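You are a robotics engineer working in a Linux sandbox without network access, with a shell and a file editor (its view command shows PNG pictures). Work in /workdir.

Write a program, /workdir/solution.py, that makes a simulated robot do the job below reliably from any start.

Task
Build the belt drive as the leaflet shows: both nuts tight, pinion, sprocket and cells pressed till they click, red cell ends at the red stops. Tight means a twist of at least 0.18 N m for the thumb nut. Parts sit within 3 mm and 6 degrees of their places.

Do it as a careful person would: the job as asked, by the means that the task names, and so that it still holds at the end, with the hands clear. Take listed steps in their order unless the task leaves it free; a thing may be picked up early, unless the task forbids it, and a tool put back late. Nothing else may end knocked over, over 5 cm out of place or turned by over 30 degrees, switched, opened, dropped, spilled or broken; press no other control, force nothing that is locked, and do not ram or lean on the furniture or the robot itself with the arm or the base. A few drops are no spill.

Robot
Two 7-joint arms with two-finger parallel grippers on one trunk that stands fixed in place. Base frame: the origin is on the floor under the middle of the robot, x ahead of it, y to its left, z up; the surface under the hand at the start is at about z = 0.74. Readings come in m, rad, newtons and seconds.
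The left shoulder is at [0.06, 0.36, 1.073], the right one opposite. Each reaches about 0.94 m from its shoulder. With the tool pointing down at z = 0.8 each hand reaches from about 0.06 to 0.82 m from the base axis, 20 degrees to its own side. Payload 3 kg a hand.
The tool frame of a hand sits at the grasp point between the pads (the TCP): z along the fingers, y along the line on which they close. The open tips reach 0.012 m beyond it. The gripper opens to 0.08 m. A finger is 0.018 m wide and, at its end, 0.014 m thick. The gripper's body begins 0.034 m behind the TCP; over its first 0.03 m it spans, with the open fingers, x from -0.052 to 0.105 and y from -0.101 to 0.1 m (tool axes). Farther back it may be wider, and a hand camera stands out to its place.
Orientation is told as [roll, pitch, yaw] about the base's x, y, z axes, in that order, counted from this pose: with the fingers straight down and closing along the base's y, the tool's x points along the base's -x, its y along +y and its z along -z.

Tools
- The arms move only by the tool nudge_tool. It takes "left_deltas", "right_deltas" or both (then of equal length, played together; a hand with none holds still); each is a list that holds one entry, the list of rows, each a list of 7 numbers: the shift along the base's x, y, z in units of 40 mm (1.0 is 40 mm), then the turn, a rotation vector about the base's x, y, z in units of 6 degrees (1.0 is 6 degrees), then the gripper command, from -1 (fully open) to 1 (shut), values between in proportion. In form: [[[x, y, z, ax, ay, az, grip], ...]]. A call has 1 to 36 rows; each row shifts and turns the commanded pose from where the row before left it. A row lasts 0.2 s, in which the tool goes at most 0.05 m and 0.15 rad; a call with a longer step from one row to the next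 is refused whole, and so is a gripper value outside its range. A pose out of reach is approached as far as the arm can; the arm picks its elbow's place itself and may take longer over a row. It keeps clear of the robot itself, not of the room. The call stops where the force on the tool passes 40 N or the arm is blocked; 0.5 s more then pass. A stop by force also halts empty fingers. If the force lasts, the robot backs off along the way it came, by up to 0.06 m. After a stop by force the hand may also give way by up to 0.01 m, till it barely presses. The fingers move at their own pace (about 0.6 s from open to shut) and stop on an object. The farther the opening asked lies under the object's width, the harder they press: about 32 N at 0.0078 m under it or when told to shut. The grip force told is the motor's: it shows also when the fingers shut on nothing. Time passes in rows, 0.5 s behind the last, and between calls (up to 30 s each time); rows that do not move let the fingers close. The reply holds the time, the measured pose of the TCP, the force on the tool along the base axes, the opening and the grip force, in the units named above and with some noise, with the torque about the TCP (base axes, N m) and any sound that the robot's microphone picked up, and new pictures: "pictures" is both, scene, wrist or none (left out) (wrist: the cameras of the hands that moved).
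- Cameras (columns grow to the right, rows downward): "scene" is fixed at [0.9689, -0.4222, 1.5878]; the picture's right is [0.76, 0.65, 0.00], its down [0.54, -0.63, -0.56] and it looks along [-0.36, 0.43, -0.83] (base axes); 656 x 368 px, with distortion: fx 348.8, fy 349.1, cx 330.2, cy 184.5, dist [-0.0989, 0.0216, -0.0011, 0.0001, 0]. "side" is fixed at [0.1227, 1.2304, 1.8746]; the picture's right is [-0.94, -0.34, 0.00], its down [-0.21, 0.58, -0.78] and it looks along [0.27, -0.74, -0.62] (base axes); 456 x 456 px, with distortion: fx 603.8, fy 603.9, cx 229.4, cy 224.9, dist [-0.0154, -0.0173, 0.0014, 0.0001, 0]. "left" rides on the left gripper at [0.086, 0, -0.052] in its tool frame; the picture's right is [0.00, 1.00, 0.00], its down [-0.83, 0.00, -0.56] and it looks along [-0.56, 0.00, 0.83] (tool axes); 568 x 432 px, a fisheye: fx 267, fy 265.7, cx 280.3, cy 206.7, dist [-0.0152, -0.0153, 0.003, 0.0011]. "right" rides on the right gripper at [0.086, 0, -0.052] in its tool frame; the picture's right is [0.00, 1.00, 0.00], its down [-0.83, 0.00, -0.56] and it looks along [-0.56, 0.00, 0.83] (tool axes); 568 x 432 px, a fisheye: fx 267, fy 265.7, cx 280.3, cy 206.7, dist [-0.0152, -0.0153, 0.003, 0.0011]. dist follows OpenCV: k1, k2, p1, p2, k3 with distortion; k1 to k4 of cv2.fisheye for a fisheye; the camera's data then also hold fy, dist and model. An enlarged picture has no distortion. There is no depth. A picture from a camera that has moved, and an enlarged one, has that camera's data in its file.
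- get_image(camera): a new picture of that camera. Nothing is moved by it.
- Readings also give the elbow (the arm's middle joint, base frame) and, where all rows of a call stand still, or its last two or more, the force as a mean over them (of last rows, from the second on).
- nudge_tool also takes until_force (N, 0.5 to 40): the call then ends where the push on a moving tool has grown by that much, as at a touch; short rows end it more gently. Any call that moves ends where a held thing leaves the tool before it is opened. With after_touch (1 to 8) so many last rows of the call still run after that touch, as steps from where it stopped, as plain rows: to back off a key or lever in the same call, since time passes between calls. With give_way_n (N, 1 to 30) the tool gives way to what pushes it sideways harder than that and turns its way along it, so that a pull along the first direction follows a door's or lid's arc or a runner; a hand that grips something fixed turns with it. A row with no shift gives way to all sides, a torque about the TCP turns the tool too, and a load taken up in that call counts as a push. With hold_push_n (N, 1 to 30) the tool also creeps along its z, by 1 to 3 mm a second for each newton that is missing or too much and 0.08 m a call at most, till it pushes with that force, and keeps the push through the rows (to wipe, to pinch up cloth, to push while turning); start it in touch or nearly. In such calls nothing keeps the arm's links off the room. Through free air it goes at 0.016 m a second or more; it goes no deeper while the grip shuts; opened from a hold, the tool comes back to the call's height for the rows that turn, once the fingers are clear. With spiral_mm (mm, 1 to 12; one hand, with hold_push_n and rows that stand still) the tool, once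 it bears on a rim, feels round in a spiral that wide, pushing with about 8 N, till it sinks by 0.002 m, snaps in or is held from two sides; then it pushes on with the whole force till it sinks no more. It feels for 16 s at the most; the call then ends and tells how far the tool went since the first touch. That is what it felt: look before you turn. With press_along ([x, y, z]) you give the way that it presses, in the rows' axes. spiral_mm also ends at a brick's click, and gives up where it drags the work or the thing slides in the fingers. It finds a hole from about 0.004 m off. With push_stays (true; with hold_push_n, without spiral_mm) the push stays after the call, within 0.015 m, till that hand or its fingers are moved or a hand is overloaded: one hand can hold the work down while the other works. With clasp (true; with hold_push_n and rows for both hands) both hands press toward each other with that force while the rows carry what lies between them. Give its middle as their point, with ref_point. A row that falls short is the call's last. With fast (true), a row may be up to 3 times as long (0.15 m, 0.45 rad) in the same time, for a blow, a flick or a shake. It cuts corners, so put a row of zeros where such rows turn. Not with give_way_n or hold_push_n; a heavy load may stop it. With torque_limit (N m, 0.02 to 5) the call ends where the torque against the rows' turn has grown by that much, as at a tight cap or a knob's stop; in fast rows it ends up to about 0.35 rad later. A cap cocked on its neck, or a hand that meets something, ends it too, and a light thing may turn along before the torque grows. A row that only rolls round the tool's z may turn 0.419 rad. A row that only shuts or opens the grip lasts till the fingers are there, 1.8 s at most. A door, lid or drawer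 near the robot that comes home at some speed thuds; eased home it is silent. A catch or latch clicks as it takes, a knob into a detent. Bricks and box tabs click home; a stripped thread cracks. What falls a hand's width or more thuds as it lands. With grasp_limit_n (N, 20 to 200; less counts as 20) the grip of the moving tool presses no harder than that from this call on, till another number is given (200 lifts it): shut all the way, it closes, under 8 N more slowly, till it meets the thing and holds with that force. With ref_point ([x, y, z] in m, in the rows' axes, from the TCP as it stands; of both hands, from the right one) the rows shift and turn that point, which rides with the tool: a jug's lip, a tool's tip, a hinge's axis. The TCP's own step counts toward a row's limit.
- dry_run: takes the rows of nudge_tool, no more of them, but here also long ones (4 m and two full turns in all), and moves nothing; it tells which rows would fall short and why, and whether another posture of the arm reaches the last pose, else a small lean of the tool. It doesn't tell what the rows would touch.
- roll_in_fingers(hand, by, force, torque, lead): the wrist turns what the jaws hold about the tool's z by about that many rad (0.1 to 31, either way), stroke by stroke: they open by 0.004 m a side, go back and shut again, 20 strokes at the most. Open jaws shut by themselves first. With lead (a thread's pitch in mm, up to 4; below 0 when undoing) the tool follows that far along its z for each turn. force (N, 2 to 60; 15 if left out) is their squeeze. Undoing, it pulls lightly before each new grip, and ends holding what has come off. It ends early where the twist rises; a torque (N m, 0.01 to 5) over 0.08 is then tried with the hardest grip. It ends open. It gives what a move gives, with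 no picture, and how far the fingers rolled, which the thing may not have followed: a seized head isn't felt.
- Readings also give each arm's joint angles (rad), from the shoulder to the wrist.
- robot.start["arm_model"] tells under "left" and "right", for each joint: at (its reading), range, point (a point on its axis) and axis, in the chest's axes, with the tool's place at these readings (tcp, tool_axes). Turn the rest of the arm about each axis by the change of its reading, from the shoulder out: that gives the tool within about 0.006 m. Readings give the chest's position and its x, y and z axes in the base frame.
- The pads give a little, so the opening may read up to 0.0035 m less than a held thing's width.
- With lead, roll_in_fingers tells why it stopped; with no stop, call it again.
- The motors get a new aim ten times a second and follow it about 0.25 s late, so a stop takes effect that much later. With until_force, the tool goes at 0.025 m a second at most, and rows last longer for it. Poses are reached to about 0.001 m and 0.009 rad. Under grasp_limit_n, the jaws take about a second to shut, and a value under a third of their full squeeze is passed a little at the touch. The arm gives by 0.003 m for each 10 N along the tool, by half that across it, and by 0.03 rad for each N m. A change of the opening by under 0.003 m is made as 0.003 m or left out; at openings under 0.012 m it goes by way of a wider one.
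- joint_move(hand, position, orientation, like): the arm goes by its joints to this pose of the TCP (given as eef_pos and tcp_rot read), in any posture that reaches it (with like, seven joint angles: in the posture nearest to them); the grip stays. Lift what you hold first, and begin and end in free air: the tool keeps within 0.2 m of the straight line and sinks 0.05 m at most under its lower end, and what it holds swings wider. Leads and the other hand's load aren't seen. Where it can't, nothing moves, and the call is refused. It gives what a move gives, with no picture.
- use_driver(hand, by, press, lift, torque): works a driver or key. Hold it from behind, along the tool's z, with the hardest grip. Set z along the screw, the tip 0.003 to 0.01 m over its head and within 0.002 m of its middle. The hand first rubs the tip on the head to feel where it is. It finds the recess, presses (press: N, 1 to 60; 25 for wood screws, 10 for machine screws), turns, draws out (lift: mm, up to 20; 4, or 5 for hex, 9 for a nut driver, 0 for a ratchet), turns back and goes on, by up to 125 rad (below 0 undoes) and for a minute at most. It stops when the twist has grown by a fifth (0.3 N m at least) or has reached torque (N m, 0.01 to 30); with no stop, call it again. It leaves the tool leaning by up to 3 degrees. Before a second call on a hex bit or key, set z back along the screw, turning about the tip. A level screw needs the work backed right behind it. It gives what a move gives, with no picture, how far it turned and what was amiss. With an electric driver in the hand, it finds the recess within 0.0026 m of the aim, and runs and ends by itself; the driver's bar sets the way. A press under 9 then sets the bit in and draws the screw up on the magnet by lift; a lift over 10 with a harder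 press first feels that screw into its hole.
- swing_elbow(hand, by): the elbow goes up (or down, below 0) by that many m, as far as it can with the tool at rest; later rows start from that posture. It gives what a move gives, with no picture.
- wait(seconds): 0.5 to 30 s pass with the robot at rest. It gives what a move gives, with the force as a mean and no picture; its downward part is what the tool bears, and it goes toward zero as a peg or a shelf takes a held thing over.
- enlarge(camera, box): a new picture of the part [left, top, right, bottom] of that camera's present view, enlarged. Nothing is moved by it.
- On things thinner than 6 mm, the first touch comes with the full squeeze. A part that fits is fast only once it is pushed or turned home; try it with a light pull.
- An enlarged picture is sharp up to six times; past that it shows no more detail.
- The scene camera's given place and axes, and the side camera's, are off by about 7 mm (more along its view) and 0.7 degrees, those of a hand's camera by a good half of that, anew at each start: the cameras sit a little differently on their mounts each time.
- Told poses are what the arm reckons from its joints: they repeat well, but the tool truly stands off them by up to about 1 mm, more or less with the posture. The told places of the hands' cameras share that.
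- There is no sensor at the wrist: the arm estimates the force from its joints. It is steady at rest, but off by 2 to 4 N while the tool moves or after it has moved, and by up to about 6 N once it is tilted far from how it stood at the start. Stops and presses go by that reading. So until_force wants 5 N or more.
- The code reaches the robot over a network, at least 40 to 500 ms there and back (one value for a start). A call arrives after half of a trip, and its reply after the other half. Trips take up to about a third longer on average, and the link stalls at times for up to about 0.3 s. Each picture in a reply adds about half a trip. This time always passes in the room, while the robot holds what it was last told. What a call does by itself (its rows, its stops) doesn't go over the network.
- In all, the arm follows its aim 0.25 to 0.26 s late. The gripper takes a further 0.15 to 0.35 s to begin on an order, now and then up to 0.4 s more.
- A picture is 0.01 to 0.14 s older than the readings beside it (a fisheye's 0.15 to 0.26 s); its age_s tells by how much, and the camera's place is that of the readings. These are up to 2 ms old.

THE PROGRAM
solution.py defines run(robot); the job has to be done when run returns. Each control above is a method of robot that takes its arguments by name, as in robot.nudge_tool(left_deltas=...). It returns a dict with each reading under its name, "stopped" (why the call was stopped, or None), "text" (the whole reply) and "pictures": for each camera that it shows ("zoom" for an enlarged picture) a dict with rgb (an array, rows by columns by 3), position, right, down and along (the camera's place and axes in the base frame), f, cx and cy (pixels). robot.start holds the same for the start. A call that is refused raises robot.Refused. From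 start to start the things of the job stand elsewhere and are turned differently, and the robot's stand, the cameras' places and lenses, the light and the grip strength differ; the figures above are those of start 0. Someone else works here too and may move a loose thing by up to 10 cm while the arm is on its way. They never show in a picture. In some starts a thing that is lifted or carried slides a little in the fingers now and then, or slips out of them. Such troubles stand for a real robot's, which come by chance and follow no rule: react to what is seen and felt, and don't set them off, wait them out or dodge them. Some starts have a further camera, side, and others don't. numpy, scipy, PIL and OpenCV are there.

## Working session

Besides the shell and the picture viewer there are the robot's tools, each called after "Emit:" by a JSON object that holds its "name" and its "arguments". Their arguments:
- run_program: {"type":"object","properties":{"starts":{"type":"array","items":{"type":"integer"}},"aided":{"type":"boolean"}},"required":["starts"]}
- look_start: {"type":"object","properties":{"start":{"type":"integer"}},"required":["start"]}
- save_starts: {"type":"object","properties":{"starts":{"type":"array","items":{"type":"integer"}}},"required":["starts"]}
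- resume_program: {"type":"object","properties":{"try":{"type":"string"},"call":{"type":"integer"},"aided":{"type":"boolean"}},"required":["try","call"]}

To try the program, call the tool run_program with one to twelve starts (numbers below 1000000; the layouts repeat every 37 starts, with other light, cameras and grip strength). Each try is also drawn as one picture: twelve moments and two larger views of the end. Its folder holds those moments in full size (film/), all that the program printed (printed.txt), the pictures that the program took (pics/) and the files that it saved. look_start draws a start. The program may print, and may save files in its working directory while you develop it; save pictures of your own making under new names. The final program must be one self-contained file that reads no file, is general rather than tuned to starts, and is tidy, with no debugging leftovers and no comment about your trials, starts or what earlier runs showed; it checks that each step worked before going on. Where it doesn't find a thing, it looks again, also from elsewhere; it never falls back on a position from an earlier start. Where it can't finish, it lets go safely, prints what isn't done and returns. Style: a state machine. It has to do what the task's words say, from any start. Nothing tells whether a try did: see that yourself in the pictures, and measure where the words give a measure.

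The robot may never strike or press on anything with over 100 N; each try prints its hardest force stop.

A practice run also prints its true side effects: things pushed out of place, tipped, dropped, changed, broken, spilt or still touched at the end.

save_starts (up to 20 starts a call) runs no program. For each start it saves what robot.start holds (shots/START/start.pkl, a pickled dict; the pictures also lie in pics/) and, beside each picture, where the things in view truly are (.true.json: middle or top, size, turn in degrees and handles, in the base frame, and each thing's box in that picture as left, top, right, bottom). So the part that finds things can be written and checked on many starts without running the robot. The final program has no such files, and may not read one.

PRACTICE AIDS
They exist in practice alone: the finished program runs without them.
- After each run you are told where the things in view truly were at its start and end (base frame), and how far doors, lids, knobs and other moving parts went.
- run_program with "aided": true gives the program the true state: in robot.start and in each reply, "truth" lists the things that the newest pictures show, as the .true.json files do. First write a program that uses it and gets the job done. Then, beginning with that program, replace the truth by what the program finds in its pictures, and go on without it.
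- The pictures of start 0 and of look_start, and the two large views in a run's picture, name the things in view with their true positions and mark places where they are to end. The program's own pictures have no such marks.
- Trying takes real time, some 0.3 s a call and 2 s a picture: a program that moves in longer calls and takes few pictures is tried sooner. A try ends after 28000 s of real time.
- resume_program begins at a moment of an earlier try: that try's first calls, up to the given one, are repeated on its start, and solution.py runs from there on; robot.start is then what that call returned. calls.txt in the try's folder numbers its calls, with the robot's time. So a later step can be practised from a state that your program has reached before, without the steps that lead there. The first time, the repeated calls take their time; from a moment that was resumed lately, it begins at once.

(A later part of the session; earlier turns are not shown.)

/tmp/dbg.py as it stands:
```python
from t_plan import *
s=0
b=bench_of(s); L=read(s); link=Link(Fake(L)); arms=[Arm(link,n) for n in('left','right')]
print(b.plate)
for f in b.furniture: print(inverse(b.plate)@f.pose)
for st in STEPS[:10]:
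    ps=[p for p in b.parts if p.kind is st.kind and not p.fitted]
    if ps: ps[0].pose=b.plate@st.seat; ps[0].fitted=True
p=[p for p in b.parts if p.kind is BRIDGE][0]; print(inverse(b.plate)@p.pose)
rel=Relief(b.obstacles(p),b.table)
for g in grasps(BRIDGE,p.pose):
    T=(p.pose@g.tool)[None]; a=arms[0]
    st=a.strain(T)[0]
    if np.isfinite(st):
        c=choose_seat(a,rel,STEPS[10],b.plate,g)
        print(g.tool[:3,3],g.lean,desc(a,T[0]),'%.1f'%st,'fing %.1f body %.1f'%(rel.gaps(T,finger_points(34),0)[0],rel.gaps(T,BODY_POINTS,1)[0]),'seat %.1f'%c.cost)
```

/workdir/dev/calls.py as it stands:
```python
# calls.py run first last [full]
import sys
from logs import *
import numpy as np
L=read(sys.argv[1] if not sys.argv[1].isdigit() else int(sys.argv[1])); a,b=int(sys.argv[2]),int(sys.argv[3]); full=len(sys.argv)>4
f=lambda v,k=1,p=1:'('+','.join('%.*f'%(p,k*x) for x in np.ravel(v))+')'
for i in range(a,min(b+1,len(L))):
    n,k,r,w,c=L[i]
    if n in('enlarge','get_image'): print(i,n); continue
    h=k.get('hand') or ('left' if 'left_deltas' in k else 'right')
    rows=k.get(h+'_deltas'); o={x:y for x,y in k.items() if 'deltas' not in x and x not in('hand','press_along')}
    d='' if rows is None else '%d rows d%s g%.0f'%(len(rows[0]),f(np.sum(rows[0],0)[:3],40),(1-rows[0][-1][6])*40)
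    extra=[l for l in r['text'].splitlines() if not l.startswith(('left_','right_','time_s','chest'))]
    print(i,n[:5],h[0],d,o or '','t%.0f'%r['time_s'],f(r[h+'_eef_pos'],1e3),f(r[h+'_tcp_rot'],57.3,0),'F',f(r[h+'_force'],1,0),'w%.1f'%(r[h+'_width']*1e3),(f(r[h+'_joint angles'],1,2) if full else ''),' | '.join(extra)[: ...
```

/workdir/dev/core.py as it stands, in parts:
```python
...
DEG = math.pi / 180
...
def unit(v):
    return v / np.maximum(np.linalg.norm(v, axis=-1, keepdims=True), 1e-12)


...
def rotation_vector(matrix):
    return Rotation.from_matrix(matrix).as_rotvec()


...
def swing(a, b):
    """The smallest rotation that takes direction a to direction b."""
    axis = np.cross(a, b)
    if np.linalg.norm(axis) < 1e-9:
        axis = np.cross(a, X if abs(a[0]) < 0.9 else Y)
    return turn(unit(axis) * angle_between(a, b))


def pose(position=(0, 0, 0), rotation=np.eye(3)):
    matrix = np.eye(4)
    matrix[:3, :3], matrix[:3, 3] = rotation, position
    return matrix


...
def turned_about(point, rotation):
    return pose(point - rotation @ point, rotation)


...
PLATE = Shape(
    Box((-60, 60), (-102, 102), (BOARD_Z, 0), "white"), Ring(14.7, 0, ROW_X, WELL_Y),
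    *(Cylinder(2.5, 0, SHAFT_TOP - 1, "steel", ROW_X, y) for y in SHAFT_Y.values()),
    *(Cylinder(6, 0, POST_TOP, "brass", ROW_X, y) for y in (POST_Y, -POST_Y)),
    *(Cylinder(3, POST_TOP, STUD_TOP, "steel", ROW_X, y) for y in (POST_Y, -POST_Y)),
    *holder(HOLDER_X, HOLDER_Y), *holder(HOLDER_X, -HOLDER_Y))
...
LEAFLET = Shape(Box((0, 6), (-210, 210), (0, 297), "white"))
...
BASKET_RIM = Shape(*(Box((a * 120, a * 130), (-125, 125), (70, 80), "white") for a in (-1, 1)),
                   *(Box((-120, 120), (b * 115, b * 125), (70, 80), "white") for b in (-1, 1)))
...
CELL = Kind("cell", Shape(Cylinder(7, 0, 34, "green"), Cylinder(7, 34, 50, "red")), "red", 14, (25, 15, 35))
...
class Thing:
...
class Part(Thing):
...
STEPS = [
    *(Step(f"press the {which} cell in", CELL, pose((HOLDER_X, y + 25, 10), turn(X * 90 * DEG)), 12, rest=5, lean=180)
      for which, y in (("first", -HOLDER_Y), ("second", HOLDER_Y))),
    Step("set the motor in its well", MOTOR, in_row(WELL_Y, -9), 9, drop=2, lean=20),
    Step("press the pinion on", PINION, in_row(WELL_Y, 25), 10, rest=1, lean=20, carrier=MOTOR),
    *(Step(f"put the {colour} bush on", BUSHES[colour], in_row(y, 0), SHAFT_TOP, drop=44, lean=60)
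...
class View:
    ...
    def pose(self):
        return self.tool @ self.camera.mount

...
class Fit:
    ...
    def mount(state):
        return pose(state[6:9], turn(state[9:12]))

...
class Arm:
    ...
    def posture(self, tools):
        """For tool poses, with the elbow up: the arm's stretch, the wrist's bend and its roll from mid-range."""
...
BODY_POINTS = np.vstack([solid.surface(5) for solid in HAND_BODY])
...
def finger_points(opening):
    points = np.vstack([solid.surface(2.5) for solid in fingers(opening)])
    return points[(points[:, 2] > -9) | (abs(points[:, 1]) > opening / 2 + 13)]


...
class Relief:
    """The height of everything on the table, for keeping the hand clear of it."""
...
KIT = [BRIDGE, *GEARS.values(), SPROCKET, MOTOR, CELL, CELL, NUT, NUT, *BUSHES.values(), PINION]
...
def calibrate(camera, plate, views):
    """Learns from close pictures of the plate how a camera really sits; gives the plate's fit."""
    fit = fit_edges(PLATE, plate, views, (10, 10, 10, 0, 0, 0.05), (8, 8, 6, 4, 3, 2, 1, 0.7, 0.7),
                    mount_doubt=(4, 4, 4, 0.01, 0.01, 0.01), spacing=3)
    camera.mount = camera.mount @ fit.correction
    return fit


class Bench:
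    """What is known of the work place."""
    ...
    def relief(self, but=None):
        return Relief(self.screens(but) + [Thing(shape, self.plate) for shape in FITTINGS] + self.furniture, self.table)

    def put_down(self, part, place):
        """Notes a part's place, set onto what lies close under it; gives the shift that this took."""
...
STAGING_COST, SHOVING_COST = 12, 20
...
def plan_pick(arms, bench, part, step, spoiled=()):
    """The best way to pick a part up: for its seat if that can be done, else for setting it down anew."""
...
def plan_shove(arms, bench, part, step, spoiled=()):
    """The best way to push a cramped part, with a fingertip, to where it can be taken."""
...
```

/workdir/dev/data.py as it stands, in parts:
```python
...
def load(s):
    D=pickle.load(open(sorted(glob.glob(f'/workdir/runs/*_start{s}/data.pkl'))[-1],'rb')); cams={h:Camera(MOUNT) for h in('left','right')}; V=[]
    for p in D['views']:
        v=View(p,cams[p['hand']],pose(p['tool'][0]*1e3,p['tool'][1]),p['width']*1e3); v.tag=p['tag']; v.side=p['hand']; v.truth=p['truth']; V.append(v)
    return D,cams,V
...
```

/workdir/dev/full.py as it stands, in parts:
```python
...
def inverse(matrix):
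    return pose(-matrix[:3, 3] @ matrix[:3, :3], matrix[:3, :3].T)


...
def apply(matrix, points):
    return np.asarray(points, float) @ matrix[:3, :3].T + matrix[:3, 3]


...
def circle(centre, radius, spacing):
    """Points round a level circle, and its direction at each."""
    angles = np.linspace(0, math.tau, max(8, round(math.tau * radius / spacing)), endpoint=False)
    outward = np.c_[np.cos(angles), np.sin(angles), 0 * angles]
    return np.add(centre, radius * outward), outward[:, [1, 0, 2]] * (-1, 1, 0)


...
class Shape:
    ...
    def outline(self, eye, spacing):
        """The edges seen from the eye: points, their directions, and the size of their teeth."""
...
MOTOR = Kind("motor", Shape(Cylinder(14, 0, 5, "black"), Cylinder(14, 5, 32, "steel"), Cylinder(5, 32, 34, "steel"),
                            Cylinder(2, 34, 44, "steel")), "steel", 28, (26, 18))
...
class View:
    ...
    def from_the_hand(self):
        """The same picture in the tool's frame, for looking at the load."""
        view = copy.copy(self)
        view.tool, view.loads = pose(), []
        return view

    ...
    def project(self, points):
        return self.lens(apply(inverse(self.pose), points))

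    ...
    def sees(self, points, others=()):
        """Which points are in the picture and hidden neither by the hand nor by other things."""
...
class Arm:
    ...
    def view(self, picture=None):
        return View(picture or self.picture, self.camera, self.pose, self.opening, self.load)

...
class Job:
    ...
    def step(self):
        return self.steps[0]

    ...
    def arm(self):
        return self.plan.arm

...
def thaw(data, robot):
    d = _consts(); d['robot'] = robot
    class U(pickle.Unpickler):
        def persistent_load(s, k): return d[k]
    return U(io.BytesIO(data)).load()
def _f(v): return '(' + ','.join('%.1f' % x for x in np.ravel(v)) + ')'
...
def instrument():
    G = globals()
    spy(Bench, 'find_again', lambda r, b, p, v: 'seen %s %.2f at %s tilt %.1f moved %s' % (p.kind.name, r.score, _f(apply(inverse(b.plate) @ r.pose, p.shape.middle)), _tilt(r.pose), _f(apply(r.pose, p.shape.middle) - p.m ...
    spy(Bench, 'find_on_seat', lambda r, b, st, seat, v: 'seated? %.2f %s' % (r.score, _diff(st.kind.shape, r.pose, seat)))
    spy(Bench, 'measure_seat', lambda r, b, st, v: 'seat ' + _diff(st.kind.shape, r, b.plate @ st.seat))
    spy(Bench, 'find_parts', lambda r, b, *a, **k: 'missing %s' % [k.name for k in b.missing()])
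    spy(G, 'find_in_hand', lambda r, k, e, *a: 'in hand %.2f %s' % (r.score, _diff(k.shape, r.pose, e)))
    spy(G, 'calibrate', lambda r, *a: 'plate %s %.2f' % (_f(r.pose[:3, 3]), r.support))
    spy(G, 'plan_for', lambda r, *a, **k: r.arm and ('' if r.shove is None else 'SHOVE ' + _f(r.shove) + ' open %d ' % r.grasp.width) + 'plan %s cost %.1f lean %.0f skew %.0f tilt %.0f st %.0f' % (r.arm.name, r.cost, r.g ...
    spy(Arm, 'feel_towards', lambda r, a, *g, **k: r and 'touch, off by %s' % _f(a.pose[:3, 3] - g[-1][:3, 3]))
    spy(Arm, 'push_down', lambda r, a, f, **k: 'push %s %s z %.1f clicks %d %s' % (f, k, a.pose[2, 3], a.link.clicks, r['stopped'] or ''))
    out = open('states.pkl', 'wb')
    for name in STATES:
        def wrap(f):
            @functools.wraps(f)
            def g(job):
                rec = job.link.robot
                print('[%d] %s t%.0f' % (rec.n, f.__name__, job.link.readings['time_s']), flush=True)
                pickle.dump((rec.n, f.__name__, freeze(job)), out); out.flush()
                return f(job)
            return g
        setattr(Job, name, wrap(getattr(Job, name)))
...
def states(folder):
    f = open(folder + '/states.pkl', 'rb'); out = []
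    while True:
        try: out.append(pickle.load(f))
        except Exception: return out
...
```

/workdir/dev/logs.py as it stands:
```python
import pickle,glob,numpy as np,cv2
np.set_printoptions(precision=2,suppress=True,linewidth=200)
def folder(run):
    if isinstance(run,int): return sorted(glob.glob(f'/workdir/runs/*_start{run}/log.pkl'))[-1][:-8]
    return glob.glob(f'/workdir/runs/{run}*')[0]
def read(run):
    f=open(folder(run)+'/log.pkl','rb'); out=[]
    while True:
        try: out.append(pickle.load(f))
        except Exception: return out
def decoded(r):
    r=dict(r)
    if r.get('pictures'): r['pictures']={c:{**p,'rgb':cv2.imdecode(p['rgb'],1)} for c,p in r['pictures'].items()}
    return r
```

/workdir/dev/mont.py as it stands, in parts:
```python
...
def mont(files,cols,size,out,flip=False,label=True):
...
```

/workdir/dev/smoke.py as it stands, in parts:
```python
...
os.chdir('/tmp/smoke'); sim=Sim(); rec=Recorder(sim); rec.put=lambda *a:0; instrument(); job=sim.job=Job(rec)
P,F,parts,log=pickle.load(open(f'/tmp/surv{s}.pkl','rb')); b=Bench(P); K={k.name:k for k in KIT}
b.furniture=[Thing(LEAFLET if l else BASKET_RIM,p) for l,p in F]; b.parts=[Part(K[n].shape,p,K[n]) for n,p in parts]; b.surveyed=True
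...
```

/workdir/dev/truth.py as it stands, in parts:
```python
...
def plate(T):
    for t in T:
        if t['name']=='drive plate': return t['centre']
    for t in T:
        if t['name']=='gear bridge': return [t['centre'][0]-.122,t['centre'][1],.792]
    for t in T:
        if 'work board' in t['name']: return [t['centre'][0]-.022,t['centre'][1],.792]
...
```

View /tmp/j.png

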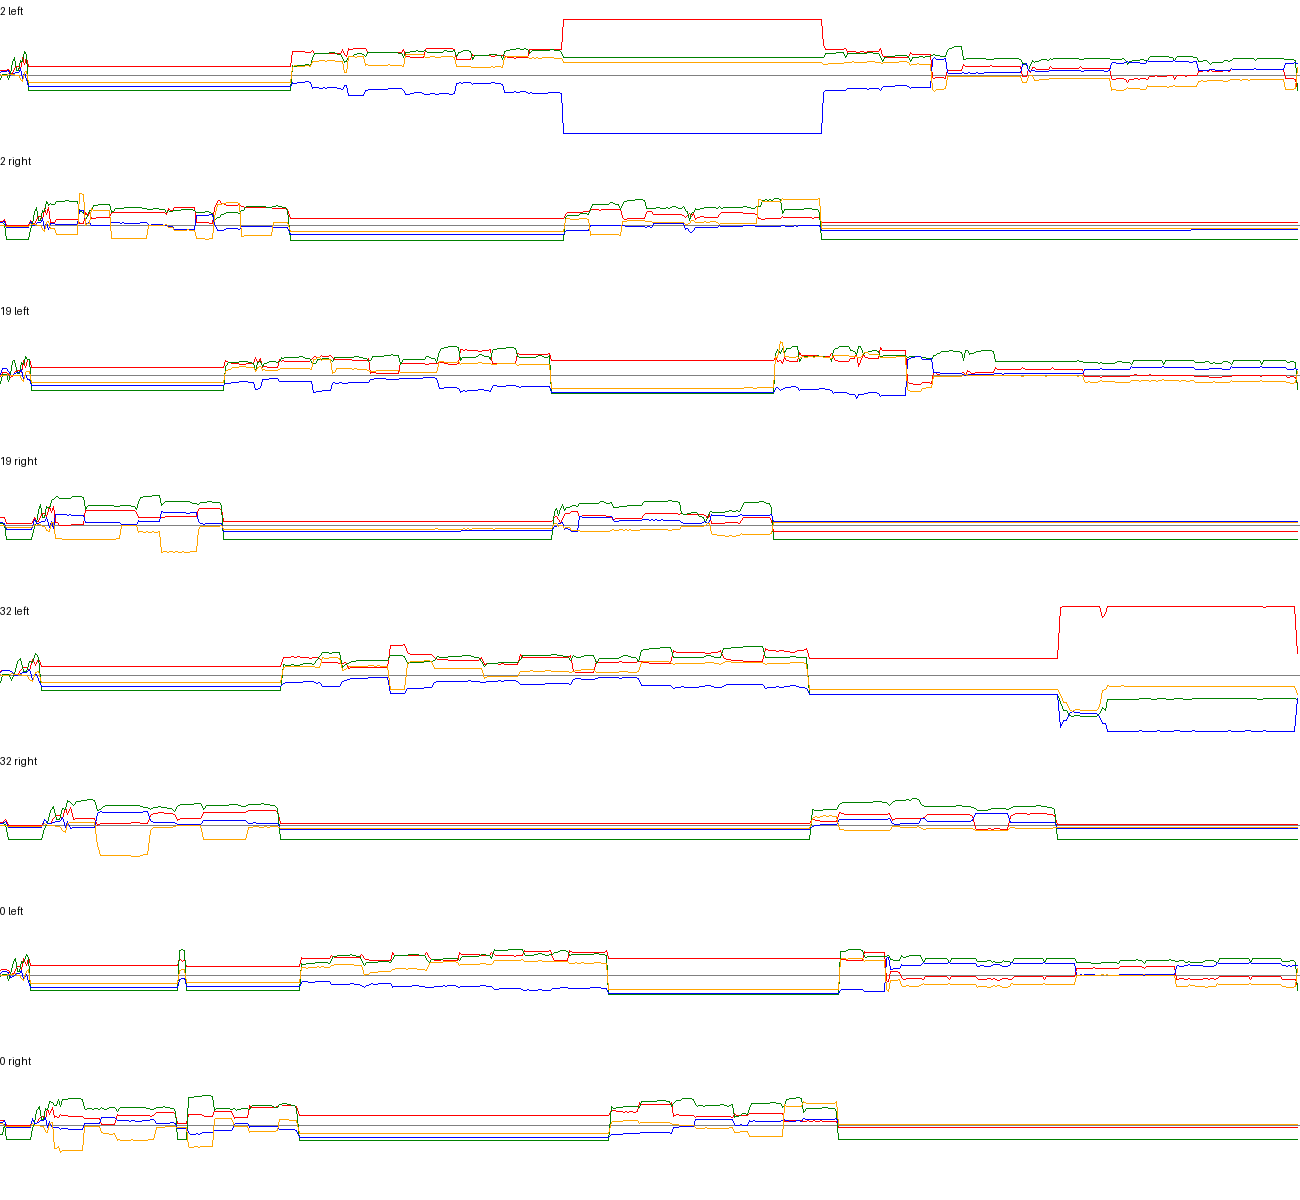

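```bash
cd /workdir/dev; python3 - <<'E'
from logs import *
import collections
for s in (2,19,32,0):
    L=read(s); T=collections.defaultdict(lambda:[0,0,0,0])
    for a,b in zip(L,L[1:]):
        n=b[0]+('+f' if 'until_force' in b[1] else '+p' if 'hold_push_n' in b[1] else ''); t=T[n]; t[0]+=1; t[1]+=b[3]-a[3]; t[2]+=b[2].get('time_s',0)-a[2].get('time_s',0) if 'time_s' in b[2] and 'time_s' in a[2] else 0; t[3]+=b[4]-a[4]
    print(s,'real %.0f cpu %.0f'%(L[-1][3],L[-1][4]),{k:[int(x) for x in v] for k,v in T.items()})
    for i,(n,k,r,*_) in enumerate(L):
        if n=='roll_in_fingers': print('   ',i,'z %.1f -> %.1f'%(L[i-1][2]['left_eef_pos'][2]*1e3,r['left_eef_pos'][2]*1e3),[l for l in r['text'].splitlines() if l.startswith(('fingers','stro','stopp','heard'))])
E
grep -n -B6 -A3 "48.5" ../runs/018_start32/printed.txt; grep -n -B2 "seen motor" ../runs/018_start2/printed.txt; cat data.py | head -60; cat mont.py
```

```text
2 real 3278 cpu 147 {'get_image': [23, 38, 0, 0], 'nudge_tool': [522, 1521, 589, 140], 'enlarge': [160, 270, 0, 3], 'nudge_tool+f': [103, 395, 208, 0], 'nudge_tool+p': [12, 629, 151, 0], 'roll_in_fingers': [3, 421, 164, 0]}
    600 z 846.8 -> 844.0 ['fingers rolled: 17.628', 'strokes: 7']
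    601 z 844.0 -> 844.0 ['fingers rolled: 15.708', 'strokes: 6']
    602 z 844.0 -> 843.9 ['fingers rolled: 5.707', 'strokes: 4', 'stopped: the twist at the wrist rose to the torque asked for']
19 real 3755 cpu 140 {'get_image': [29, 39, 0, 0], 'nudge_tool': [492, 1329, 460, 133], 'enlarge': [152, 218, 0, 3], 'nudge_tool+f': [96, 343, 181, 0], 'nudge_tool+p': [13, 610, 151, 0], 'roll_in_fingers': [8, 1212, 504, 0]}
    568 z 846.6 -> 842.6 ['fingers rolled: 19.199', 'strokes: 7']
    569 z 842.6 -> 840.2 ['fingers rolled: 15.708', 'strokes: 6']
    570 z 840.2 -> 840.9 ['fingers rolled: 15.708', 'strokes: 6']
    571 z 840.9 -> 842.7 ['fingers rolled: 15.708', 'strokes: 6']
    572 z 842.7 -> 843.7 ['fingers rolled: 15.708', 'strokes: 6']
    573 z 843.7 -> 844.9 ['fingers rolled: 15.708', 'strokes: 6']
    574 z 844.9 -> 846.1 ['fingers rolled: 15.708', 'strokes: 6']
    575 z 846.1 -> 846.8 ['fingers rolled: 5.812', 'strokes: 4', 'stopped: the twist at the wrist rose to the torque asked for']
32 real 1478 cpu 105 {'get_image': [14, 23, 0, 0], 'nudge_tool': [375, 1007, 436, 101], 'enlarge': [104, 179, 0, 2], 'nudge_tool+f': [59, 213, 122, 0], 'nudge_tool+p': [5, 56, 19, 0]}
0 real 3159 cpu 138 {'get_image': [17, 28, 0, 0], 'nudge_tool': [482, 1423, 553, 131], 'enlarge': [150, 259, 0, 3], 'nudge_tool+f': [102, 392, 202, 0], 'nudge_tool+p': [12, 606, 154, 0], 'roll_in_fingers': [3, 448, 184, 0]}
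    536 z 845.9 -> 843.8 ['fingers rolled: 19.897', 'strokes: 7']
    537 z 843.8 -> 842.7 ['fingers rolled: 15.708', 'strokes: 6']
    538 z 842.7 -> 844.0 ['fingers rolled: 7.505', 'strokes: 6', 'stopped: the twist at the wrist rose to the torque asked for']
39-      plan left cost 2.7 lean 0 skew 0 tilt 1 st 417
40-[134] inspect t245
41-      seen motor 0.51 at (-141.6,129.1,1.6) tilt 0.0 moved (0.7,-0.2,0.4)
42-      plan left cost 1.8 lean 0 skew 0 tilt 0 st 416
43-[139] pick_up t257
44-[148] aim t272
45:      in hand 0.45 (-7.3,0.3,-8.4) rot(-1.1,-48.5,-0.5)
46-[154] set_down t278
47-      touch, off by (0.1,-0.2,2.5)
48-[161] choose_part t295
58-      plan left cost 2.6 lean 0 skew 0 tilt 5 st 411
59-[189] inspect t366
60:      seen motor 0.42 at (-205.0,101.1,2.0) tilt 0.0 moved (0.3,-0.6,-0.1)
import pickle,glob,numpy as np,cv2,time
from core import *
from mont import mont
a=math.atan2(.5625,.8268); MOUNT=pose([86,0,-52],np.array([[0,1,0],[-np.cos(a),0,-np.sin(a)],[-np.sin(a),0,np.cos(a)]]).T)
np.set_printoptions(precision=2,suppress=True,linewidth=200)
def load(s):
    D=pickle.load(open(sorted(glob.glob(f'/workdir/runs/*_start{s}/data.pkl'))[-1],'rb')); cams={h:Camera(MOUNT) for h in('left','right')}; V=[]
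    for p in D['views']:
        v=View(p,cams[p['hand']],pose(p['tool'][0]*1e3,p['tool'][1]),p['width']*1e3); v.tag=p['tag']; v.side=p['hand']; v.truth=p['truth']; V.append(v)
    return D,cams,V
def alltruth(D):
    out=[]
    for v in [D['start']]+D['views']:
        for t in v['truth'] or []:
            if not any(u['name']==t['name'] and np.linalg.norm(np.subtract(u['centre'],t['centre']))<.01 for u in out): out.append(t)
    return out
def draw(v,things,k=1,box=None,col=(255,0,255),sp=1.5):
    im=cv2.resize(v.rgb[:,:,::-1],None,fx=k,fy=k,interpolation=cv2.INTER_CUBIC)
    for shape,T in things:
        P,_,_=shape.outline(apply(inverse(T),v.eye),sp); P=apply(T,P); P=P[v.sees(P)]
        for a in v.project(P): cv2.circle(im,tuple(np.int32((a+.5)*k*16-8)),14,col,-1,cv2.LINE_AA,4)
    return im
def calibrated(s):
    D,cams,V=load(s); c=[t for t in alltruth(D) if t['name']=='drive plate'][0]['centre']; plates={}
    for h in cams:
        vs=[v for v in V if v.side==h and (v.tag[:-1]=='calz' or v.tag in('cal0','cal1','cal2','cal5'))]
        F=fit_edges(PLATE,pose([c[0]*1e3,c[1]*1e3,761]),vs,(10,10,10,0,0,.05),(8,8,6,4,3,2,1,.7),mount_doubt=(4,4,4,.01,.01,.01),spacing=3)
        cams[h].mount=MOUNT@F.correction; plates[h]=F.pose
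    return D,cams,V,plates
def ortho(v,T,z,x0,x1,y0,y1,res,grid=20):
    xs=np.arange(x0,x1,res); ys=np.arange(y0,y1,res); G=np.stack(np.meshgrid(xs,ys,indexing='ij')+(np.full((len(xs),len(ys)),z*1.),),-1)
    im=sample(v.rgb,v.project(apply(T,G)))[:,:,::-1].copy()
    if grid:
        for x in range(int(np.ceil(x0/grid))*grid,int(x1),grid):
            cv2.putText(im,str(x),(0,int((x-x0)/res)+4),0,.35,(0,255,0),1)
            for y in range(int(np.ceil(y0/grid))*grid,int(y1),grid):
                cv2.circle(im,(int((y-y0)/res+.5),int((x-x0)/res+.5)),1,(255,0,255),-1); cv2.putText(im,str(y),(int((y-y0)/res)-10,10),0,.33,(0,255,0),1)
    return im
KINDS={'can motor':MOTOR,'motor pinion':PINION,'cell':CELL,'gear bridge':BRIDGE,'thumb nut':NUT,'chain sprocket':SPROCKET,**{c+' bush':BUSHES[c] for c in BUSHES},**{c+' gear':GEARS[c] for c in GEARS}}
def fixtures(T): return [Thing(PLATE,T),Thing(BOARD,T)]+[Thing(s,T) for s in FITTINGS]
def closeups(D,V):
    """(kind, truth, views) for each part looked at"""
    C=[v for v in V if v.tag in KINDS]; out=[]
    for a,b in zip(C[::2],C[1::2]):
        ts=[t for t in (a.truth or [])+(b.truth or [])+alltruth(D) if t['name']==a.tag]
        t=min(ts,key=lambda t:np.linalg.norm(a.project(np.array(t['centre'])*1e3)-a.size/2)+np.linalg.norm(b.project(np.array(t['centre'])*1e3)-b.size/2)); out.append((KINDS[a.tag],t,[a,b]))
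    return out
import sys,cv2,numpy as np
def mont(files,cols,size,out,flip=False,label=True):
    ims=[]
    for f in files:
        i=cv2.imread(f) if isinstance(f,str) else f
        if flip: i=i[::-1,::-1]
        s=size/max(i.shape[:2]); i=cv2.resize(i,None,fx=s,fy=s,interpolation=cv2.INTER_AREA if s<1 else cv2.INTER_CUBIC)
        if label and isinstance(f,str): cv2.putText(i,f.split('/')[-1][:-4],(3,14),0,0.5,(0,255,0),1)
        ims.append(i)
    H=max(i.shape[0] for i in ims); W=max(i.shape[1] for i in ims)
    rows=-(-len(ims)//cols); M=np.zeros((rows*H,cols*W,3),np.uint8)
    for k,i in enumerate(ims): M[k//cols*H:k//cols*H+i.shape[0],k%cols*W:k%cols*W+i.shape[1]]=i
    cv2.imwrite(out,M)
if __name__=='__main__':
    mont(sys.argv[4:],int(sys.argv[2]),int(sys.argv[3]),sys.argv[1])
```

```bash
cd /workdir/dev; cat > replay.py <<'E'
import full, functools
from full import *
from full import _f,_diff,_tilt
from logs import *
from mont import mont
class Run:
    """a recorded try: its states and the pictures taken in each"""
    def __init__(s,run):
        s.dir=folder(run); s.name=s.dir.split('/')[-1]; s.L=read(run); s.S=states(s.dir)
    def job(s,k): return thaw(s.S[k][2],None)
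    def where(s,name): return [k for k,x in enumerate(s.S) if x[1]==name]
    def views(s,k,job=None):
        job=job or s.job(k); n0=s.S[k][0]; n1=s.S[k+1][0] if k+1<len(s.S) else len(s.L)-1; out=[]
        for n,kw,r,*_ in s.L[n0+1:n1+1]:
            job.link.readings.update(r)
            if n in('enlarge','get_image'):
                a=next(a for a in job.arms if a.name==kw['camera']); p=decoded(r)['pictures']; v=a.view(p.get('zoom') or p[a.name]); v.arm=a; out.append(v)
        return job,out
def draw(v,things,col=(255,0,255),sp=1.5):
    im=v.rgb[:,:,::-1].copy()
    for n,(shape,T) in enumerate(things):
        P,_,_=shape.outline(apply(inverse(T),v.eye),sp); P=apply(T,P); P=P[v.sees(P)]
        for a in v.project(P): cv2.circle(im,tuple(np.int32(a*16)),22,[col,(0,255,0),(0,255,255)][n%3],-1,cv2.LINE_AA,4)
    return im
E
python3 - <<'E'
from replay import *
ims=[]
for s in (32,2,19,0):
    R=Run(s)
    for k in R.where('aim'):
        j=R.job(k)
        if j.step.kind is MOTOR:
            j,V=R.views(k)
            if len(V)==4: ims.append(draw(V[1].from_the_hand(),[(MOTOR.shape,j.arm.load.pose)])); break
for s in (32,2,19,0):
    R=Run(s)
    for k in R.where('inspect'):
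        j=R.job(k)
        if j.step.kind is MOTOR:
            j,V=R.views(k); ims.append(draw(V[1],[(MOTOR.shape,j.plan.part.pose)])); break
mont(ims,4,330,'/tmp/m.png')
E
python3 calls.py 018_start19 566 576 | cut -c1-150
```

```text
566 nudge l 10 rows d(0.9,0.7,-8.8) g0 {'until_force': 7} t858 (681.4,182.9,849.6) (0,0,-30) F (-1,-1,1) w24.3  left joints allow a turn about the too
567 nudge l 4 rows d(-0.6,-0.6,-3.4) g0 {'until_force': 7} t860 (681.5,182.5,846.6) (-0,-0,-30) F (1,-2,1) w24.3  left joints allow a turn about the t
568 roll_ l  {'by': 31, 'lead': 1.0, 'torque': 0.27} t924 (682.4,181.6,842.6) (-0,-0,129) F (-1,-1,-0) w38.4  fingers rolled: 19.199 | strokes: 7
569 roll_ l  {'by': 31, 'lead': 1.0, 'torque': 0.27} t986 (682.4,181.3,840.2) (-1,-0,129) F (-1,0,0) w37.9  fingers rolled: 15.708 | strokes: 6
570 roll_ l  {'by': 31, 'lead': 1.0, 'torque': 0.27} t1052 (682.5,181.7,840.9) (-1,0,128) F (-2,0,-0) w37.6  fingers rolled: 15.708 | strokes: 6
571 roll_ l  {'by': 31, 'lead': 1.0, 'torque': 0.27} t1119 (683.2,181.9,842.7) (-0,1,127) F (-3,0,0) w38.2  fingers rolled: 15.708 | strokes: 6
572 roll_ l  {'by': 31, 'lead': 1.0, 'torque': 0.27} t1185 (684.2,181.9,843.7) (0,1,127) F (-2,1,1) w38.2  fingers rolled: 15.708 | strokes: 6
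573 roll_ l  {'by': 31, 'lead': 1.0, 'torque': 0.27} t1253 (681.9,181.9,844.9) (1,1,126) F (-1,1,-0) w38.2  fingers rolled: 15.708 | strokes: 6
574 roll_ l  {'by': 31, 'lead': 1.0, 'torque': 0.27} t1320 (680.9,181.3,846.1) (0,1,126) F (-1,0,0) w38.1  fingers rolled: 15.708 | strokes: 6
575 roll_ l  {'by': 31, 'lead': 1.0, 'torque': 0.27} t1364 (681.6,182.1,846.8) (1,1,169) F (-1,1,1) w37.5  fingers rolled: 5.812 | strokes: 4 | stoppe
576 nudge l 1 rows d(0.0,0.0,0.0) g33  t1366 (681.6,182.1,846.8) (1,1,169) F (-1,1,1) w33.4  left joints allow a turn about the tool's z of: [1.047, -
```

View /tmp/m.png

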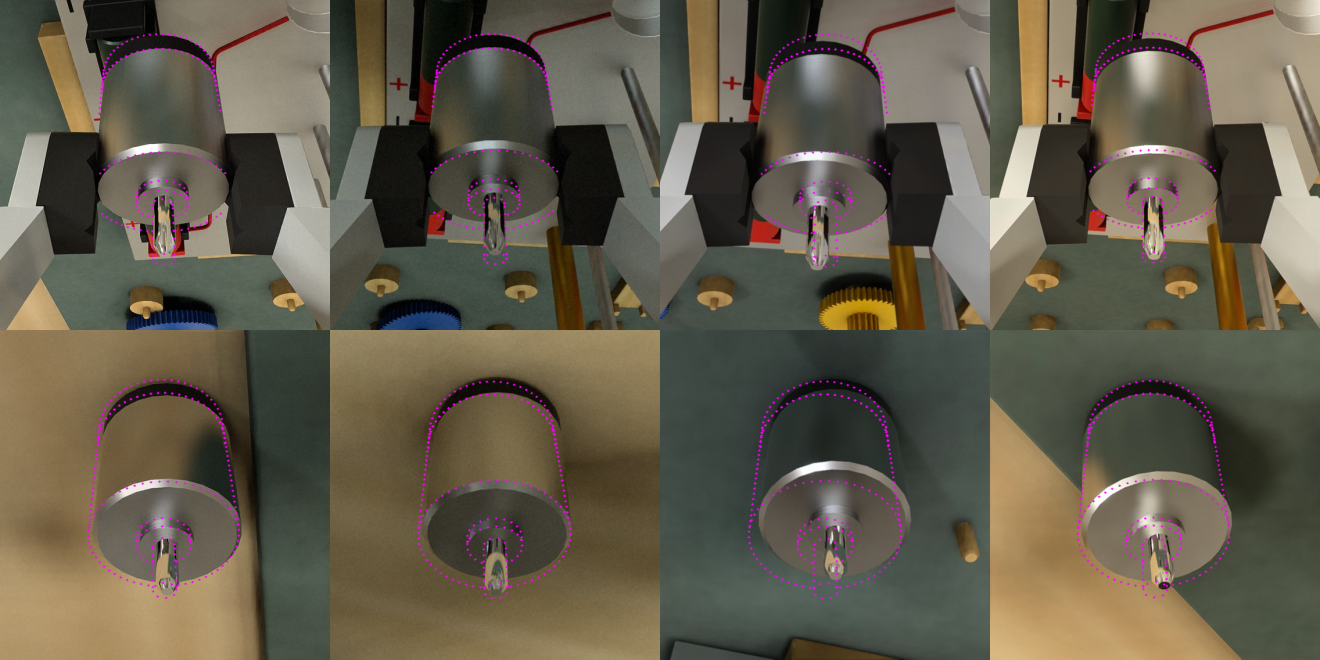

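```bash
cd /workdir/dev; cat > t_cal3.py <<'E'
from replay import *
import sys
ims=[]
for s in map(int,sys.argv[1:]):
    R=Run(s); k=R.where('survey')[0]; j,V=R.views(k); after=R.job(k+1); plate=j.bench.plate; print(s,'rough',_f(plate[:3,3]),_f(rotation_vector(plate[:3,:3])/DEG))
    for a in j.arms:
        vs=[v for v in V if v.arm is a and v.fisheye is None]; m0=a.camera.mount.copy()
        for it in range(3):
            f=calibrate(a.camera,plate,vs); plate=f.pose; c=inverse(m0)@a.camera.mount
            print('  ',a.name,it,_f(plate[:3,3]),'%.2f'%(rotation_vector(plate[:3,:3])[2]/DEG),'sup %.2f'%f.support,_f(c[:3,3]),_f(rotation_vector(c[:3,:3])/DEG),'tcp seen at',_f(apply(m0@inverse(a.camera.mount),[0,0,7])))
            if it==0 and s==19 and a.name=='left': ims+=[draw(v,[(PLATE,plate)],sp=4) for v in vs]
if ims: mont(ims,3,440,'/tmp/m.png')
E
python3 t_cal3.py 19 2 0 32
```

```text
Traceback (most recent call last):
  File "/workdir/dev/t_cal3.py", line 5, in <module>
    R=Run(s); k=R.where('survey')[0]; j,V=R.views(k); after=R.job(k+1); plate=j.bench.plate; print(s,'rough',_f(plate[:3,3]),_f(rotation_vector(plate[:3,:3])/DEG))
                                                                                                             ^^
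NameError: name '_f' is not defined
```

View /tmp/m.png

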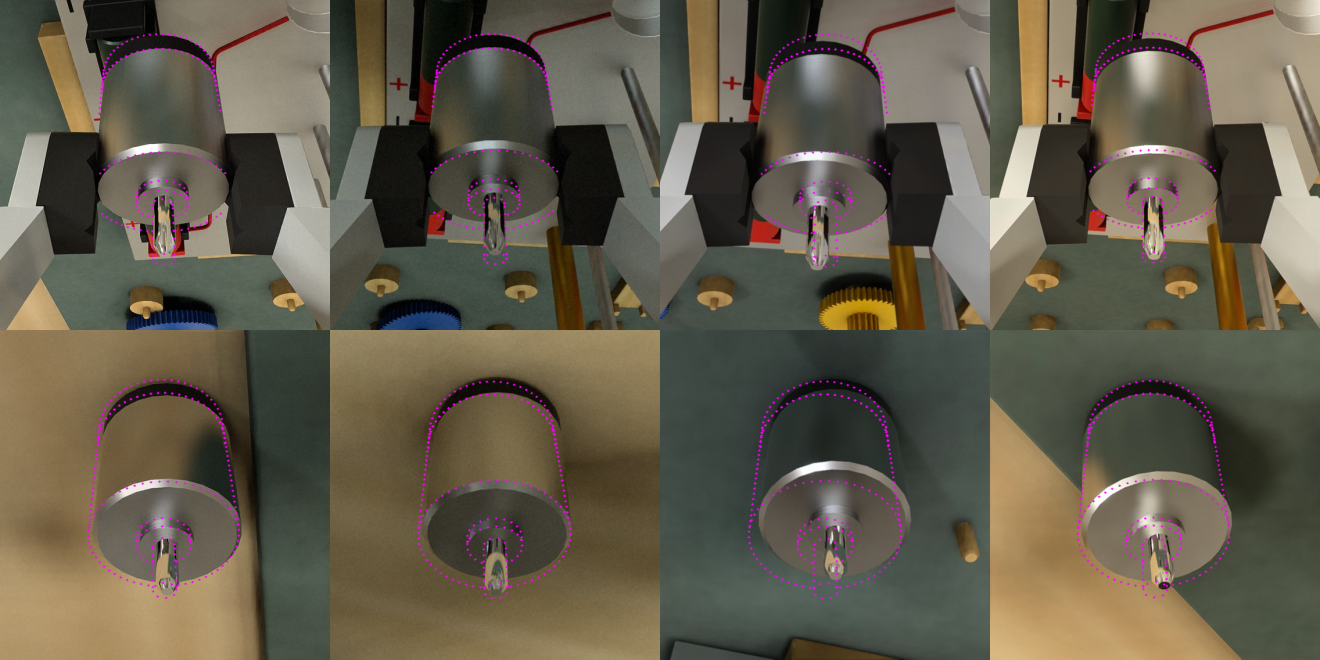

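```bash
cd /workdir/dev; sed -i 's/^from full import _f,_diff,_tilt/from full import _f as F_,_diff as D_,_tilt as T_/' replay.py; sed -i 's/_f(/F_(/g' t_cal3.py; python3 t_cal3.py 19 2 0 32
```

```text
19 rough (650.0,90.0,761.0) (0.0,0.0,0.0)
   left 0 (656.2,91.9,760.1) -0.09 sup 0.61 (1.1,-0.2,0.9) (-0.5,0.2,-0.2) tcp seen at (0.8,-1.5,6.9)
   left 1 (657.8,93.5,760.5) -0.10 sup 0.76 (2.4,1.2,1.5) (-0.5,0.2,-0.2) tcp seen at (2.4,-2.9,7.2)
   left 2 (657.8,93.5,760.5) -0.10 sup 0.76 (2.4,1.2,1.5) (-0.5,0.2,-0.2) tcp seen at (2.4,-2.9,7.2)
   right 0 (657.8,92.5,759.6) -0.01 sup 0.77 (1.4,4.1,-1.1) (-0.1,-0.1,0.2) tcp seen at (2.8,-1.1,10.3)
   right 1 (657.8,92.5,759.6) -0.01 sup 0.77 (1.4,4.1,-1.1) (-0.1,-0.1,0.2) tcp seen at (2.8,-1.1,10.3)
   right 2 (657.8,92.5,759.6) -0.01 sup 0.77 (1.4,4.1,-1.1) (-0.1,-0.1,0.2) tcp seen at (2.8,-1.1,10.3)
2 rough (652.0,-8.0,761.0) (0.0,0.0,0.0)
   left 0 (657.8,-6.8,760.3) -0.01 sup 0.78 (-2.1,1.6,4.6) (-0.1,0.6,0.1) tcp seen at (4.0,1.2,4.2)
   left 1 (657.8,-6.8,760.3) -0.01 sup 0.78 (-2.1,1.6,4.6) (-0.1,0.6,0.1) tcp seen at (4.0,1.2,4.2)
   left 2 (657.8,-6.8,760.3) -0.01 sup 0.78 (-2.1,1.6,4.6) (-0.1,0.6,0.1) tcp seen at (4.0,1.2,4.2)
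   right 0 (658.4,-6.1,761.2) 0.10 sup 0.78 (0.4,3.8,0.6) (-0.1,-0.3,-0.3) tcp seen at (3.6,-0.0,8.9)
   right 1 (658.4,-6.1,761.2) 0.10 sup 0.78 (0.4,3.8,0.6) (-0.1,-0.3,-0.3) tcp seen at (3.6,-0.0,8.9)
   right 2 (658.4,-6.1,761.2) 0.10 sup 0.78 (0.4,3.8,0.6) (-0.1,-0.3,-0.3) tcp seen at (3.6,-0.0,8.9)
0 rough (658.0,45.9,761.0) (0.0,0.0,0.4)
   left 0 (658.1,42.8,760.1) 0.06 sup 0.83 (-2.8,-0.5,2.7) (0.2,-0.4,0.5) tcp seen at (0.9,3.7,4.2)
   left 1 (658.1,42.8,760.1) 0.06 sup 0.84 (-2.8,-0.5,2.7) (0.2,-0.4,0.5) tcp seen at (0.9,3.7,4.2)
   left 2 (658.1,42.8,760.1) 0.06 sup 0.84 (-2.8,-0.5,2.7) (0.2,-0.4,0.5) tcp seen at (0.9,3.7,4.2)
   right 0 (657.9,43.5,759.3) -0.06 sup 0.82 (-0.3,-2.2,2.2) (0.3,-0.2,0.3) tcp seen at (-0.8,0.8,3.6)
   right 1 (657.9,43.5,759.3) -0.06 sup 0.82 (-0.3,-2.2,2.2) (0.3,-0.2,0.3) tcp seen at (-0.8,0.8,3.6)
   right 2 (657.9,43.5,759.3) -0.06 sup 0.82 (-0.3,-2.2,2.2) (0.3,-0.2,0.3) tcp seen at (-0.8,0.8,3.6)
32 rough (660.0,46.0,761.0) (0.0,0.0,0.0)
   left 0 (658.8,43.1,761.6) -0.24 sup 0.86 (-3.2,-3.1,-2.9) (0.0,-0.1,0.2) tcp seen at (-4.2,3.4,7.6)
   left 1 (658.8,43.1,761.6) -0.24 sup 0.86 (-3.2,-3.1,-2.9) (0.0,-0.1,0.2) tcp seen at (-4.2,3.4,7.6)
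   left 2 (658.8,43.1,761.6) -0.24 sup 0.86 (-3.2,-3.1,-2.9) (0.0,-0.1,0.2) tcp seen at (-4.2,3.4,7.6)
   right 0 (658.3,43.5,761.9) 0.11 sup 0.83 (0.4,-1.4,2.9) (-0.2,-0.4,-0.2) tcp seen at (0.6,0.2,4.1)
   right 1 (658.3,43.5,761.9) 0.11 sup 0.83 (0.4,-1.4,2.9) (-0.2,-0.4,-0.2) tcp seen at (0.6,0.2,4.1)
   right 2 (658.3,43.5,761.9) 0.11 sup 0.83 (0.4,-1.4,2.9) (-0.2,-0.4,-0.2) tcp seen at (0.6,0.2,4.1)
```

```bash
cd /workdir/dev; cat dbg.py; cat > bench.py <<'E'
from replay import *
def bench(s):
    P,F,parts,log=pickle.load(open(f'/tmp/surv{s}.pkl','rb')); b=Bench(P); K={k.name:k for k in KIT}
    b.furniture=[Thing(LEAFLET if l else BASKET_RIM,p) for l,p in F]; b.parts=[Part(K[n].shape,p,K[n]) for n,p in parts]; b.surveyed=True
    for p in b.parts:
        if p.pose[2,2]>.99: p.pose=turned_about(p.middle,swing(p.pose[:3,2],Z))@p.pose
        if abs(p.pose[2,2])<.15: p.pose=turned_about(p.middle,swing(p.pose[:3,2],unit(p.pose[:3,2]*(1,1,0))))@p.pose
    [b.put_down(p,p.pose) for p in b.parts]; return b
def arms():
    R=Run('018_start2'); j=R.job(R.where('survey')[0]); return j.arms
def picture(b,box=(560,1000,-620,0),k=1.5,marks=()):
    h=b.relief().heights[0]; x0,x1,y0,y1=box; c=Relief.CORNER
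    a=h[x0-c[0]:x1-c[0],y0-c[1]:y1-c[1]]; im=cv2.applyColorMap(np.uint8(np.clip(np.sqrt(np.maximum(a-738,0))*22,0,255)),cv2.COLORMAP_TURBO)
    im=cv2.resize(im,None,fx=k,fy=k,interpolation=cv2.INTER_NEAREST)
    for P,col in marks:
        for p in P: cv2.circle(im,(int((p[1]-y0)*k),int((p[0]-x0)*k)),0,col,-1)
    return im[::-1,::-1].copy()
E
cat > t_tight.py <<'E'
from bench import *
import sys
A=arms(); ims=[]
for s in map(int,sys.argv[1:]):
    b=bench(s); marks=[]
    for p in b.parts:
        if p.kind is CELL:
            t=time.process_time(); pl=plan_pick(A,b,p,STEPS[0]); t1=time.process_time(); msg='%d cell %s axis %s cost %.1f (%.1fs)'%(s,F_(p.middle),F_(p.pose[:3,2]),pl.cost,t1-t)
            if pl.arm: msg+=' lean %.0f skew %.0f tilt %.0f st %.0f'%(pl.grasp.lean,pl.grasp.skew/DEG,180-T_(pl.pick),pl.arm.posture(pl.pick)[0])
            if pl.cost>SHOVING_COST+3:
                sh=plan_shove(A,b,p,STEPS[0]); msg+=' shove %.1f (%.1fs)'%(sh.cost,time.process_time()-t1)
                if sh.arm: msg+=' %s open %d tilt %.0f'%(F_(sh.shove),sh.grasp.width,180-T_(sh.pick))
                pl=min(pl,sh,key=lambda p:p.cost)
            print(msg,flush=True)
            if pl.arm and pl.cost>8: marks+=[(apply(pl.pick,BODY_POINTS[BODY_POINTS[:,2]>-60]),(255,255,255)),(apply(pl.pick,finger_points(int(pl.grasp.opening if pl.shove is None else pl.grasp.width))),(255,0,255))]
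    im=picture(b,marks=marks); cv2.putText(im,str(s),(5,30),0,1,(255,255,255),2); ims.append(im)
mont(ims,3,440,'/tmp/m.png')
E
timeout 500 python3 t_tight.py 0 9 15 17 24 29 30 35
```

```text
from t_plan import *
def why(s,si,near_,b=None,n=6):
    L=read(s); link=Link(Fake(L)); arms=[Arm(link,n) for n in('left','right')]
    if b is None: b=bench_of(s)
    I=inverse(b.plate)
    p=min((p for p in b.parts if p.kind is STEPS[si].kind and not p.fitted),key=lambda p:np.linalg.norm(apply(I,p.middle)[:2]-near_))
    print('==',s,p.kind.name,apply(I,p.middle),p.pose[:3,2],'furn',[(I@f.pose)[:3,3] for f in b.furniture],[(q.kind.name,apply(I,q.middle)) for q in b.parts if q is not p and np.linalg.norm(q.middle-p.middle)<90])
    rel=Relief(b.obstacles(p),b.table); out=[]
    for a in arms:
      for g in grasps(p.kind,p.pose):
        T=turned_about(p.middle,turn(Z*g.skew))@same_places(p.kind,p.pose,True)@g.tool; st=a.strain(T); T=T[np.isfinite(st)]
        if len(T):
            f=rel.gaps(T,finger_points(round(g.opening)),1)-.6; bo=rel.gaps(T,BODY_POINTS,2)-1
            for t,x,y in zip(T,f,bo): out.append((min(x,y),x,y,a,g,t))
    out.sort(key=lambda o:-o[0])
    for m,x,y,a,g,t in out[:n]:
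        pts=apply(t,BODY_POINTS); gp=np.array([rel.gaps(t[None],q[None],2)[0] for q in BODY_POINTS[::1]]); k=gp.argmin()
        print(a.name[0],g.tool[:3,3],g.lean,round(g.skew/DEG),desc(a,t),'fing %.1f body %.1f'%(x,y),'at',BODY_POINTS[k],apply(I,pts[k]))
if __name__=='__main__':
  why(9,0,(151,-326)); why(24,0,(206,-331))
0 cell (818.2,-283.8,756.2) axis (0.9,0.4,0.0) cost 22.8 (0.5s) lean inf skew 0 tilt 45 st 663
0 cell (878.0,-181.6,745.4) axis (0.1,1.0,-0.0) cost inf (0.4s) shove inf (0.0s)
9 cell (808.6,-383.9,755.4) axis (1.0,-0.2,0.0) cost inf (0.5s) shove inf (0.9s)
9 cell (734.1,-204.7,759.2) axis (0.4,0.9,-0.2) cost 17.6 (1.0s) lean inf skew 0 tilt 9 st 632
15 cell (763.0,-345.2,756.4) axis (1.0,-0.3,-0.0) cost 23.9 (0.5s) lean inf skew 0 tilt 30 st 669 shove inf (0.5s)
15 cell (663.4,-204.2,756.4) axis (0.9,-0.5,0.0) cost 7.8 (0.8s) lean 90 skew 35 tilt 0 st 545
17 cell (808.1,-255.8,755.2) axis (-0.7,0.7,0.0) cost 8.4 (0.5s) lean 80 skew -20 tilt 10 st 668
17 cell (791.7,-181.5,755.2) axis (0.2,1.0,-0.0) cost 4.7 (0.4s) lean 100 skew 0 tilt 10 st 660
24 cell (807.4,-244.0,756.3) axis (-0.9,-0.5,0.0) cost 3.3 (0.3s) lean 80 skew 0 tilt 10 st 646
24 cell (866.4,-389.6,747.3) axis (-0.4,-0.9,0.0) cost inf (0.4s) shove inf (0.4s)
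29 cell (857.8,-111.3,755.0) axis (1.0,0.2,0.0) cost 4.4 (0.3s) lean 110 skew 0 tilt 20 st 695
29 cell (793.4,-242.7,755.0) axis (-1.0,0.1,-0.0) cost 19.9 (0.5s) lean inf skew 0 tilt 22 st 694
30 cell (749.9,-375.4,755.6) axis (0.7,-0.7,0.0) cost 22.0 (0.6s) lean 120 skew -20 tilt 30 st 593
30 cell (754.1,-227.1,761.6) axis (-0.0,-1.0,0.0) cost 1.9 (0.3s) lean 90 skew 0 tilt 0 st 626
35 cell (791.6,-157.2,755.4) axis (0.3,1.0,0.0) cost 5.7 (0.4s) lean -90 skew 0 tilt 0 st 679
35 cell (742.1,-277.2,755.4) axis (0.9,-0.3,-0.0) cost 20.0 (0.6s) lean inf skew 0 tilt 30 st 669
```

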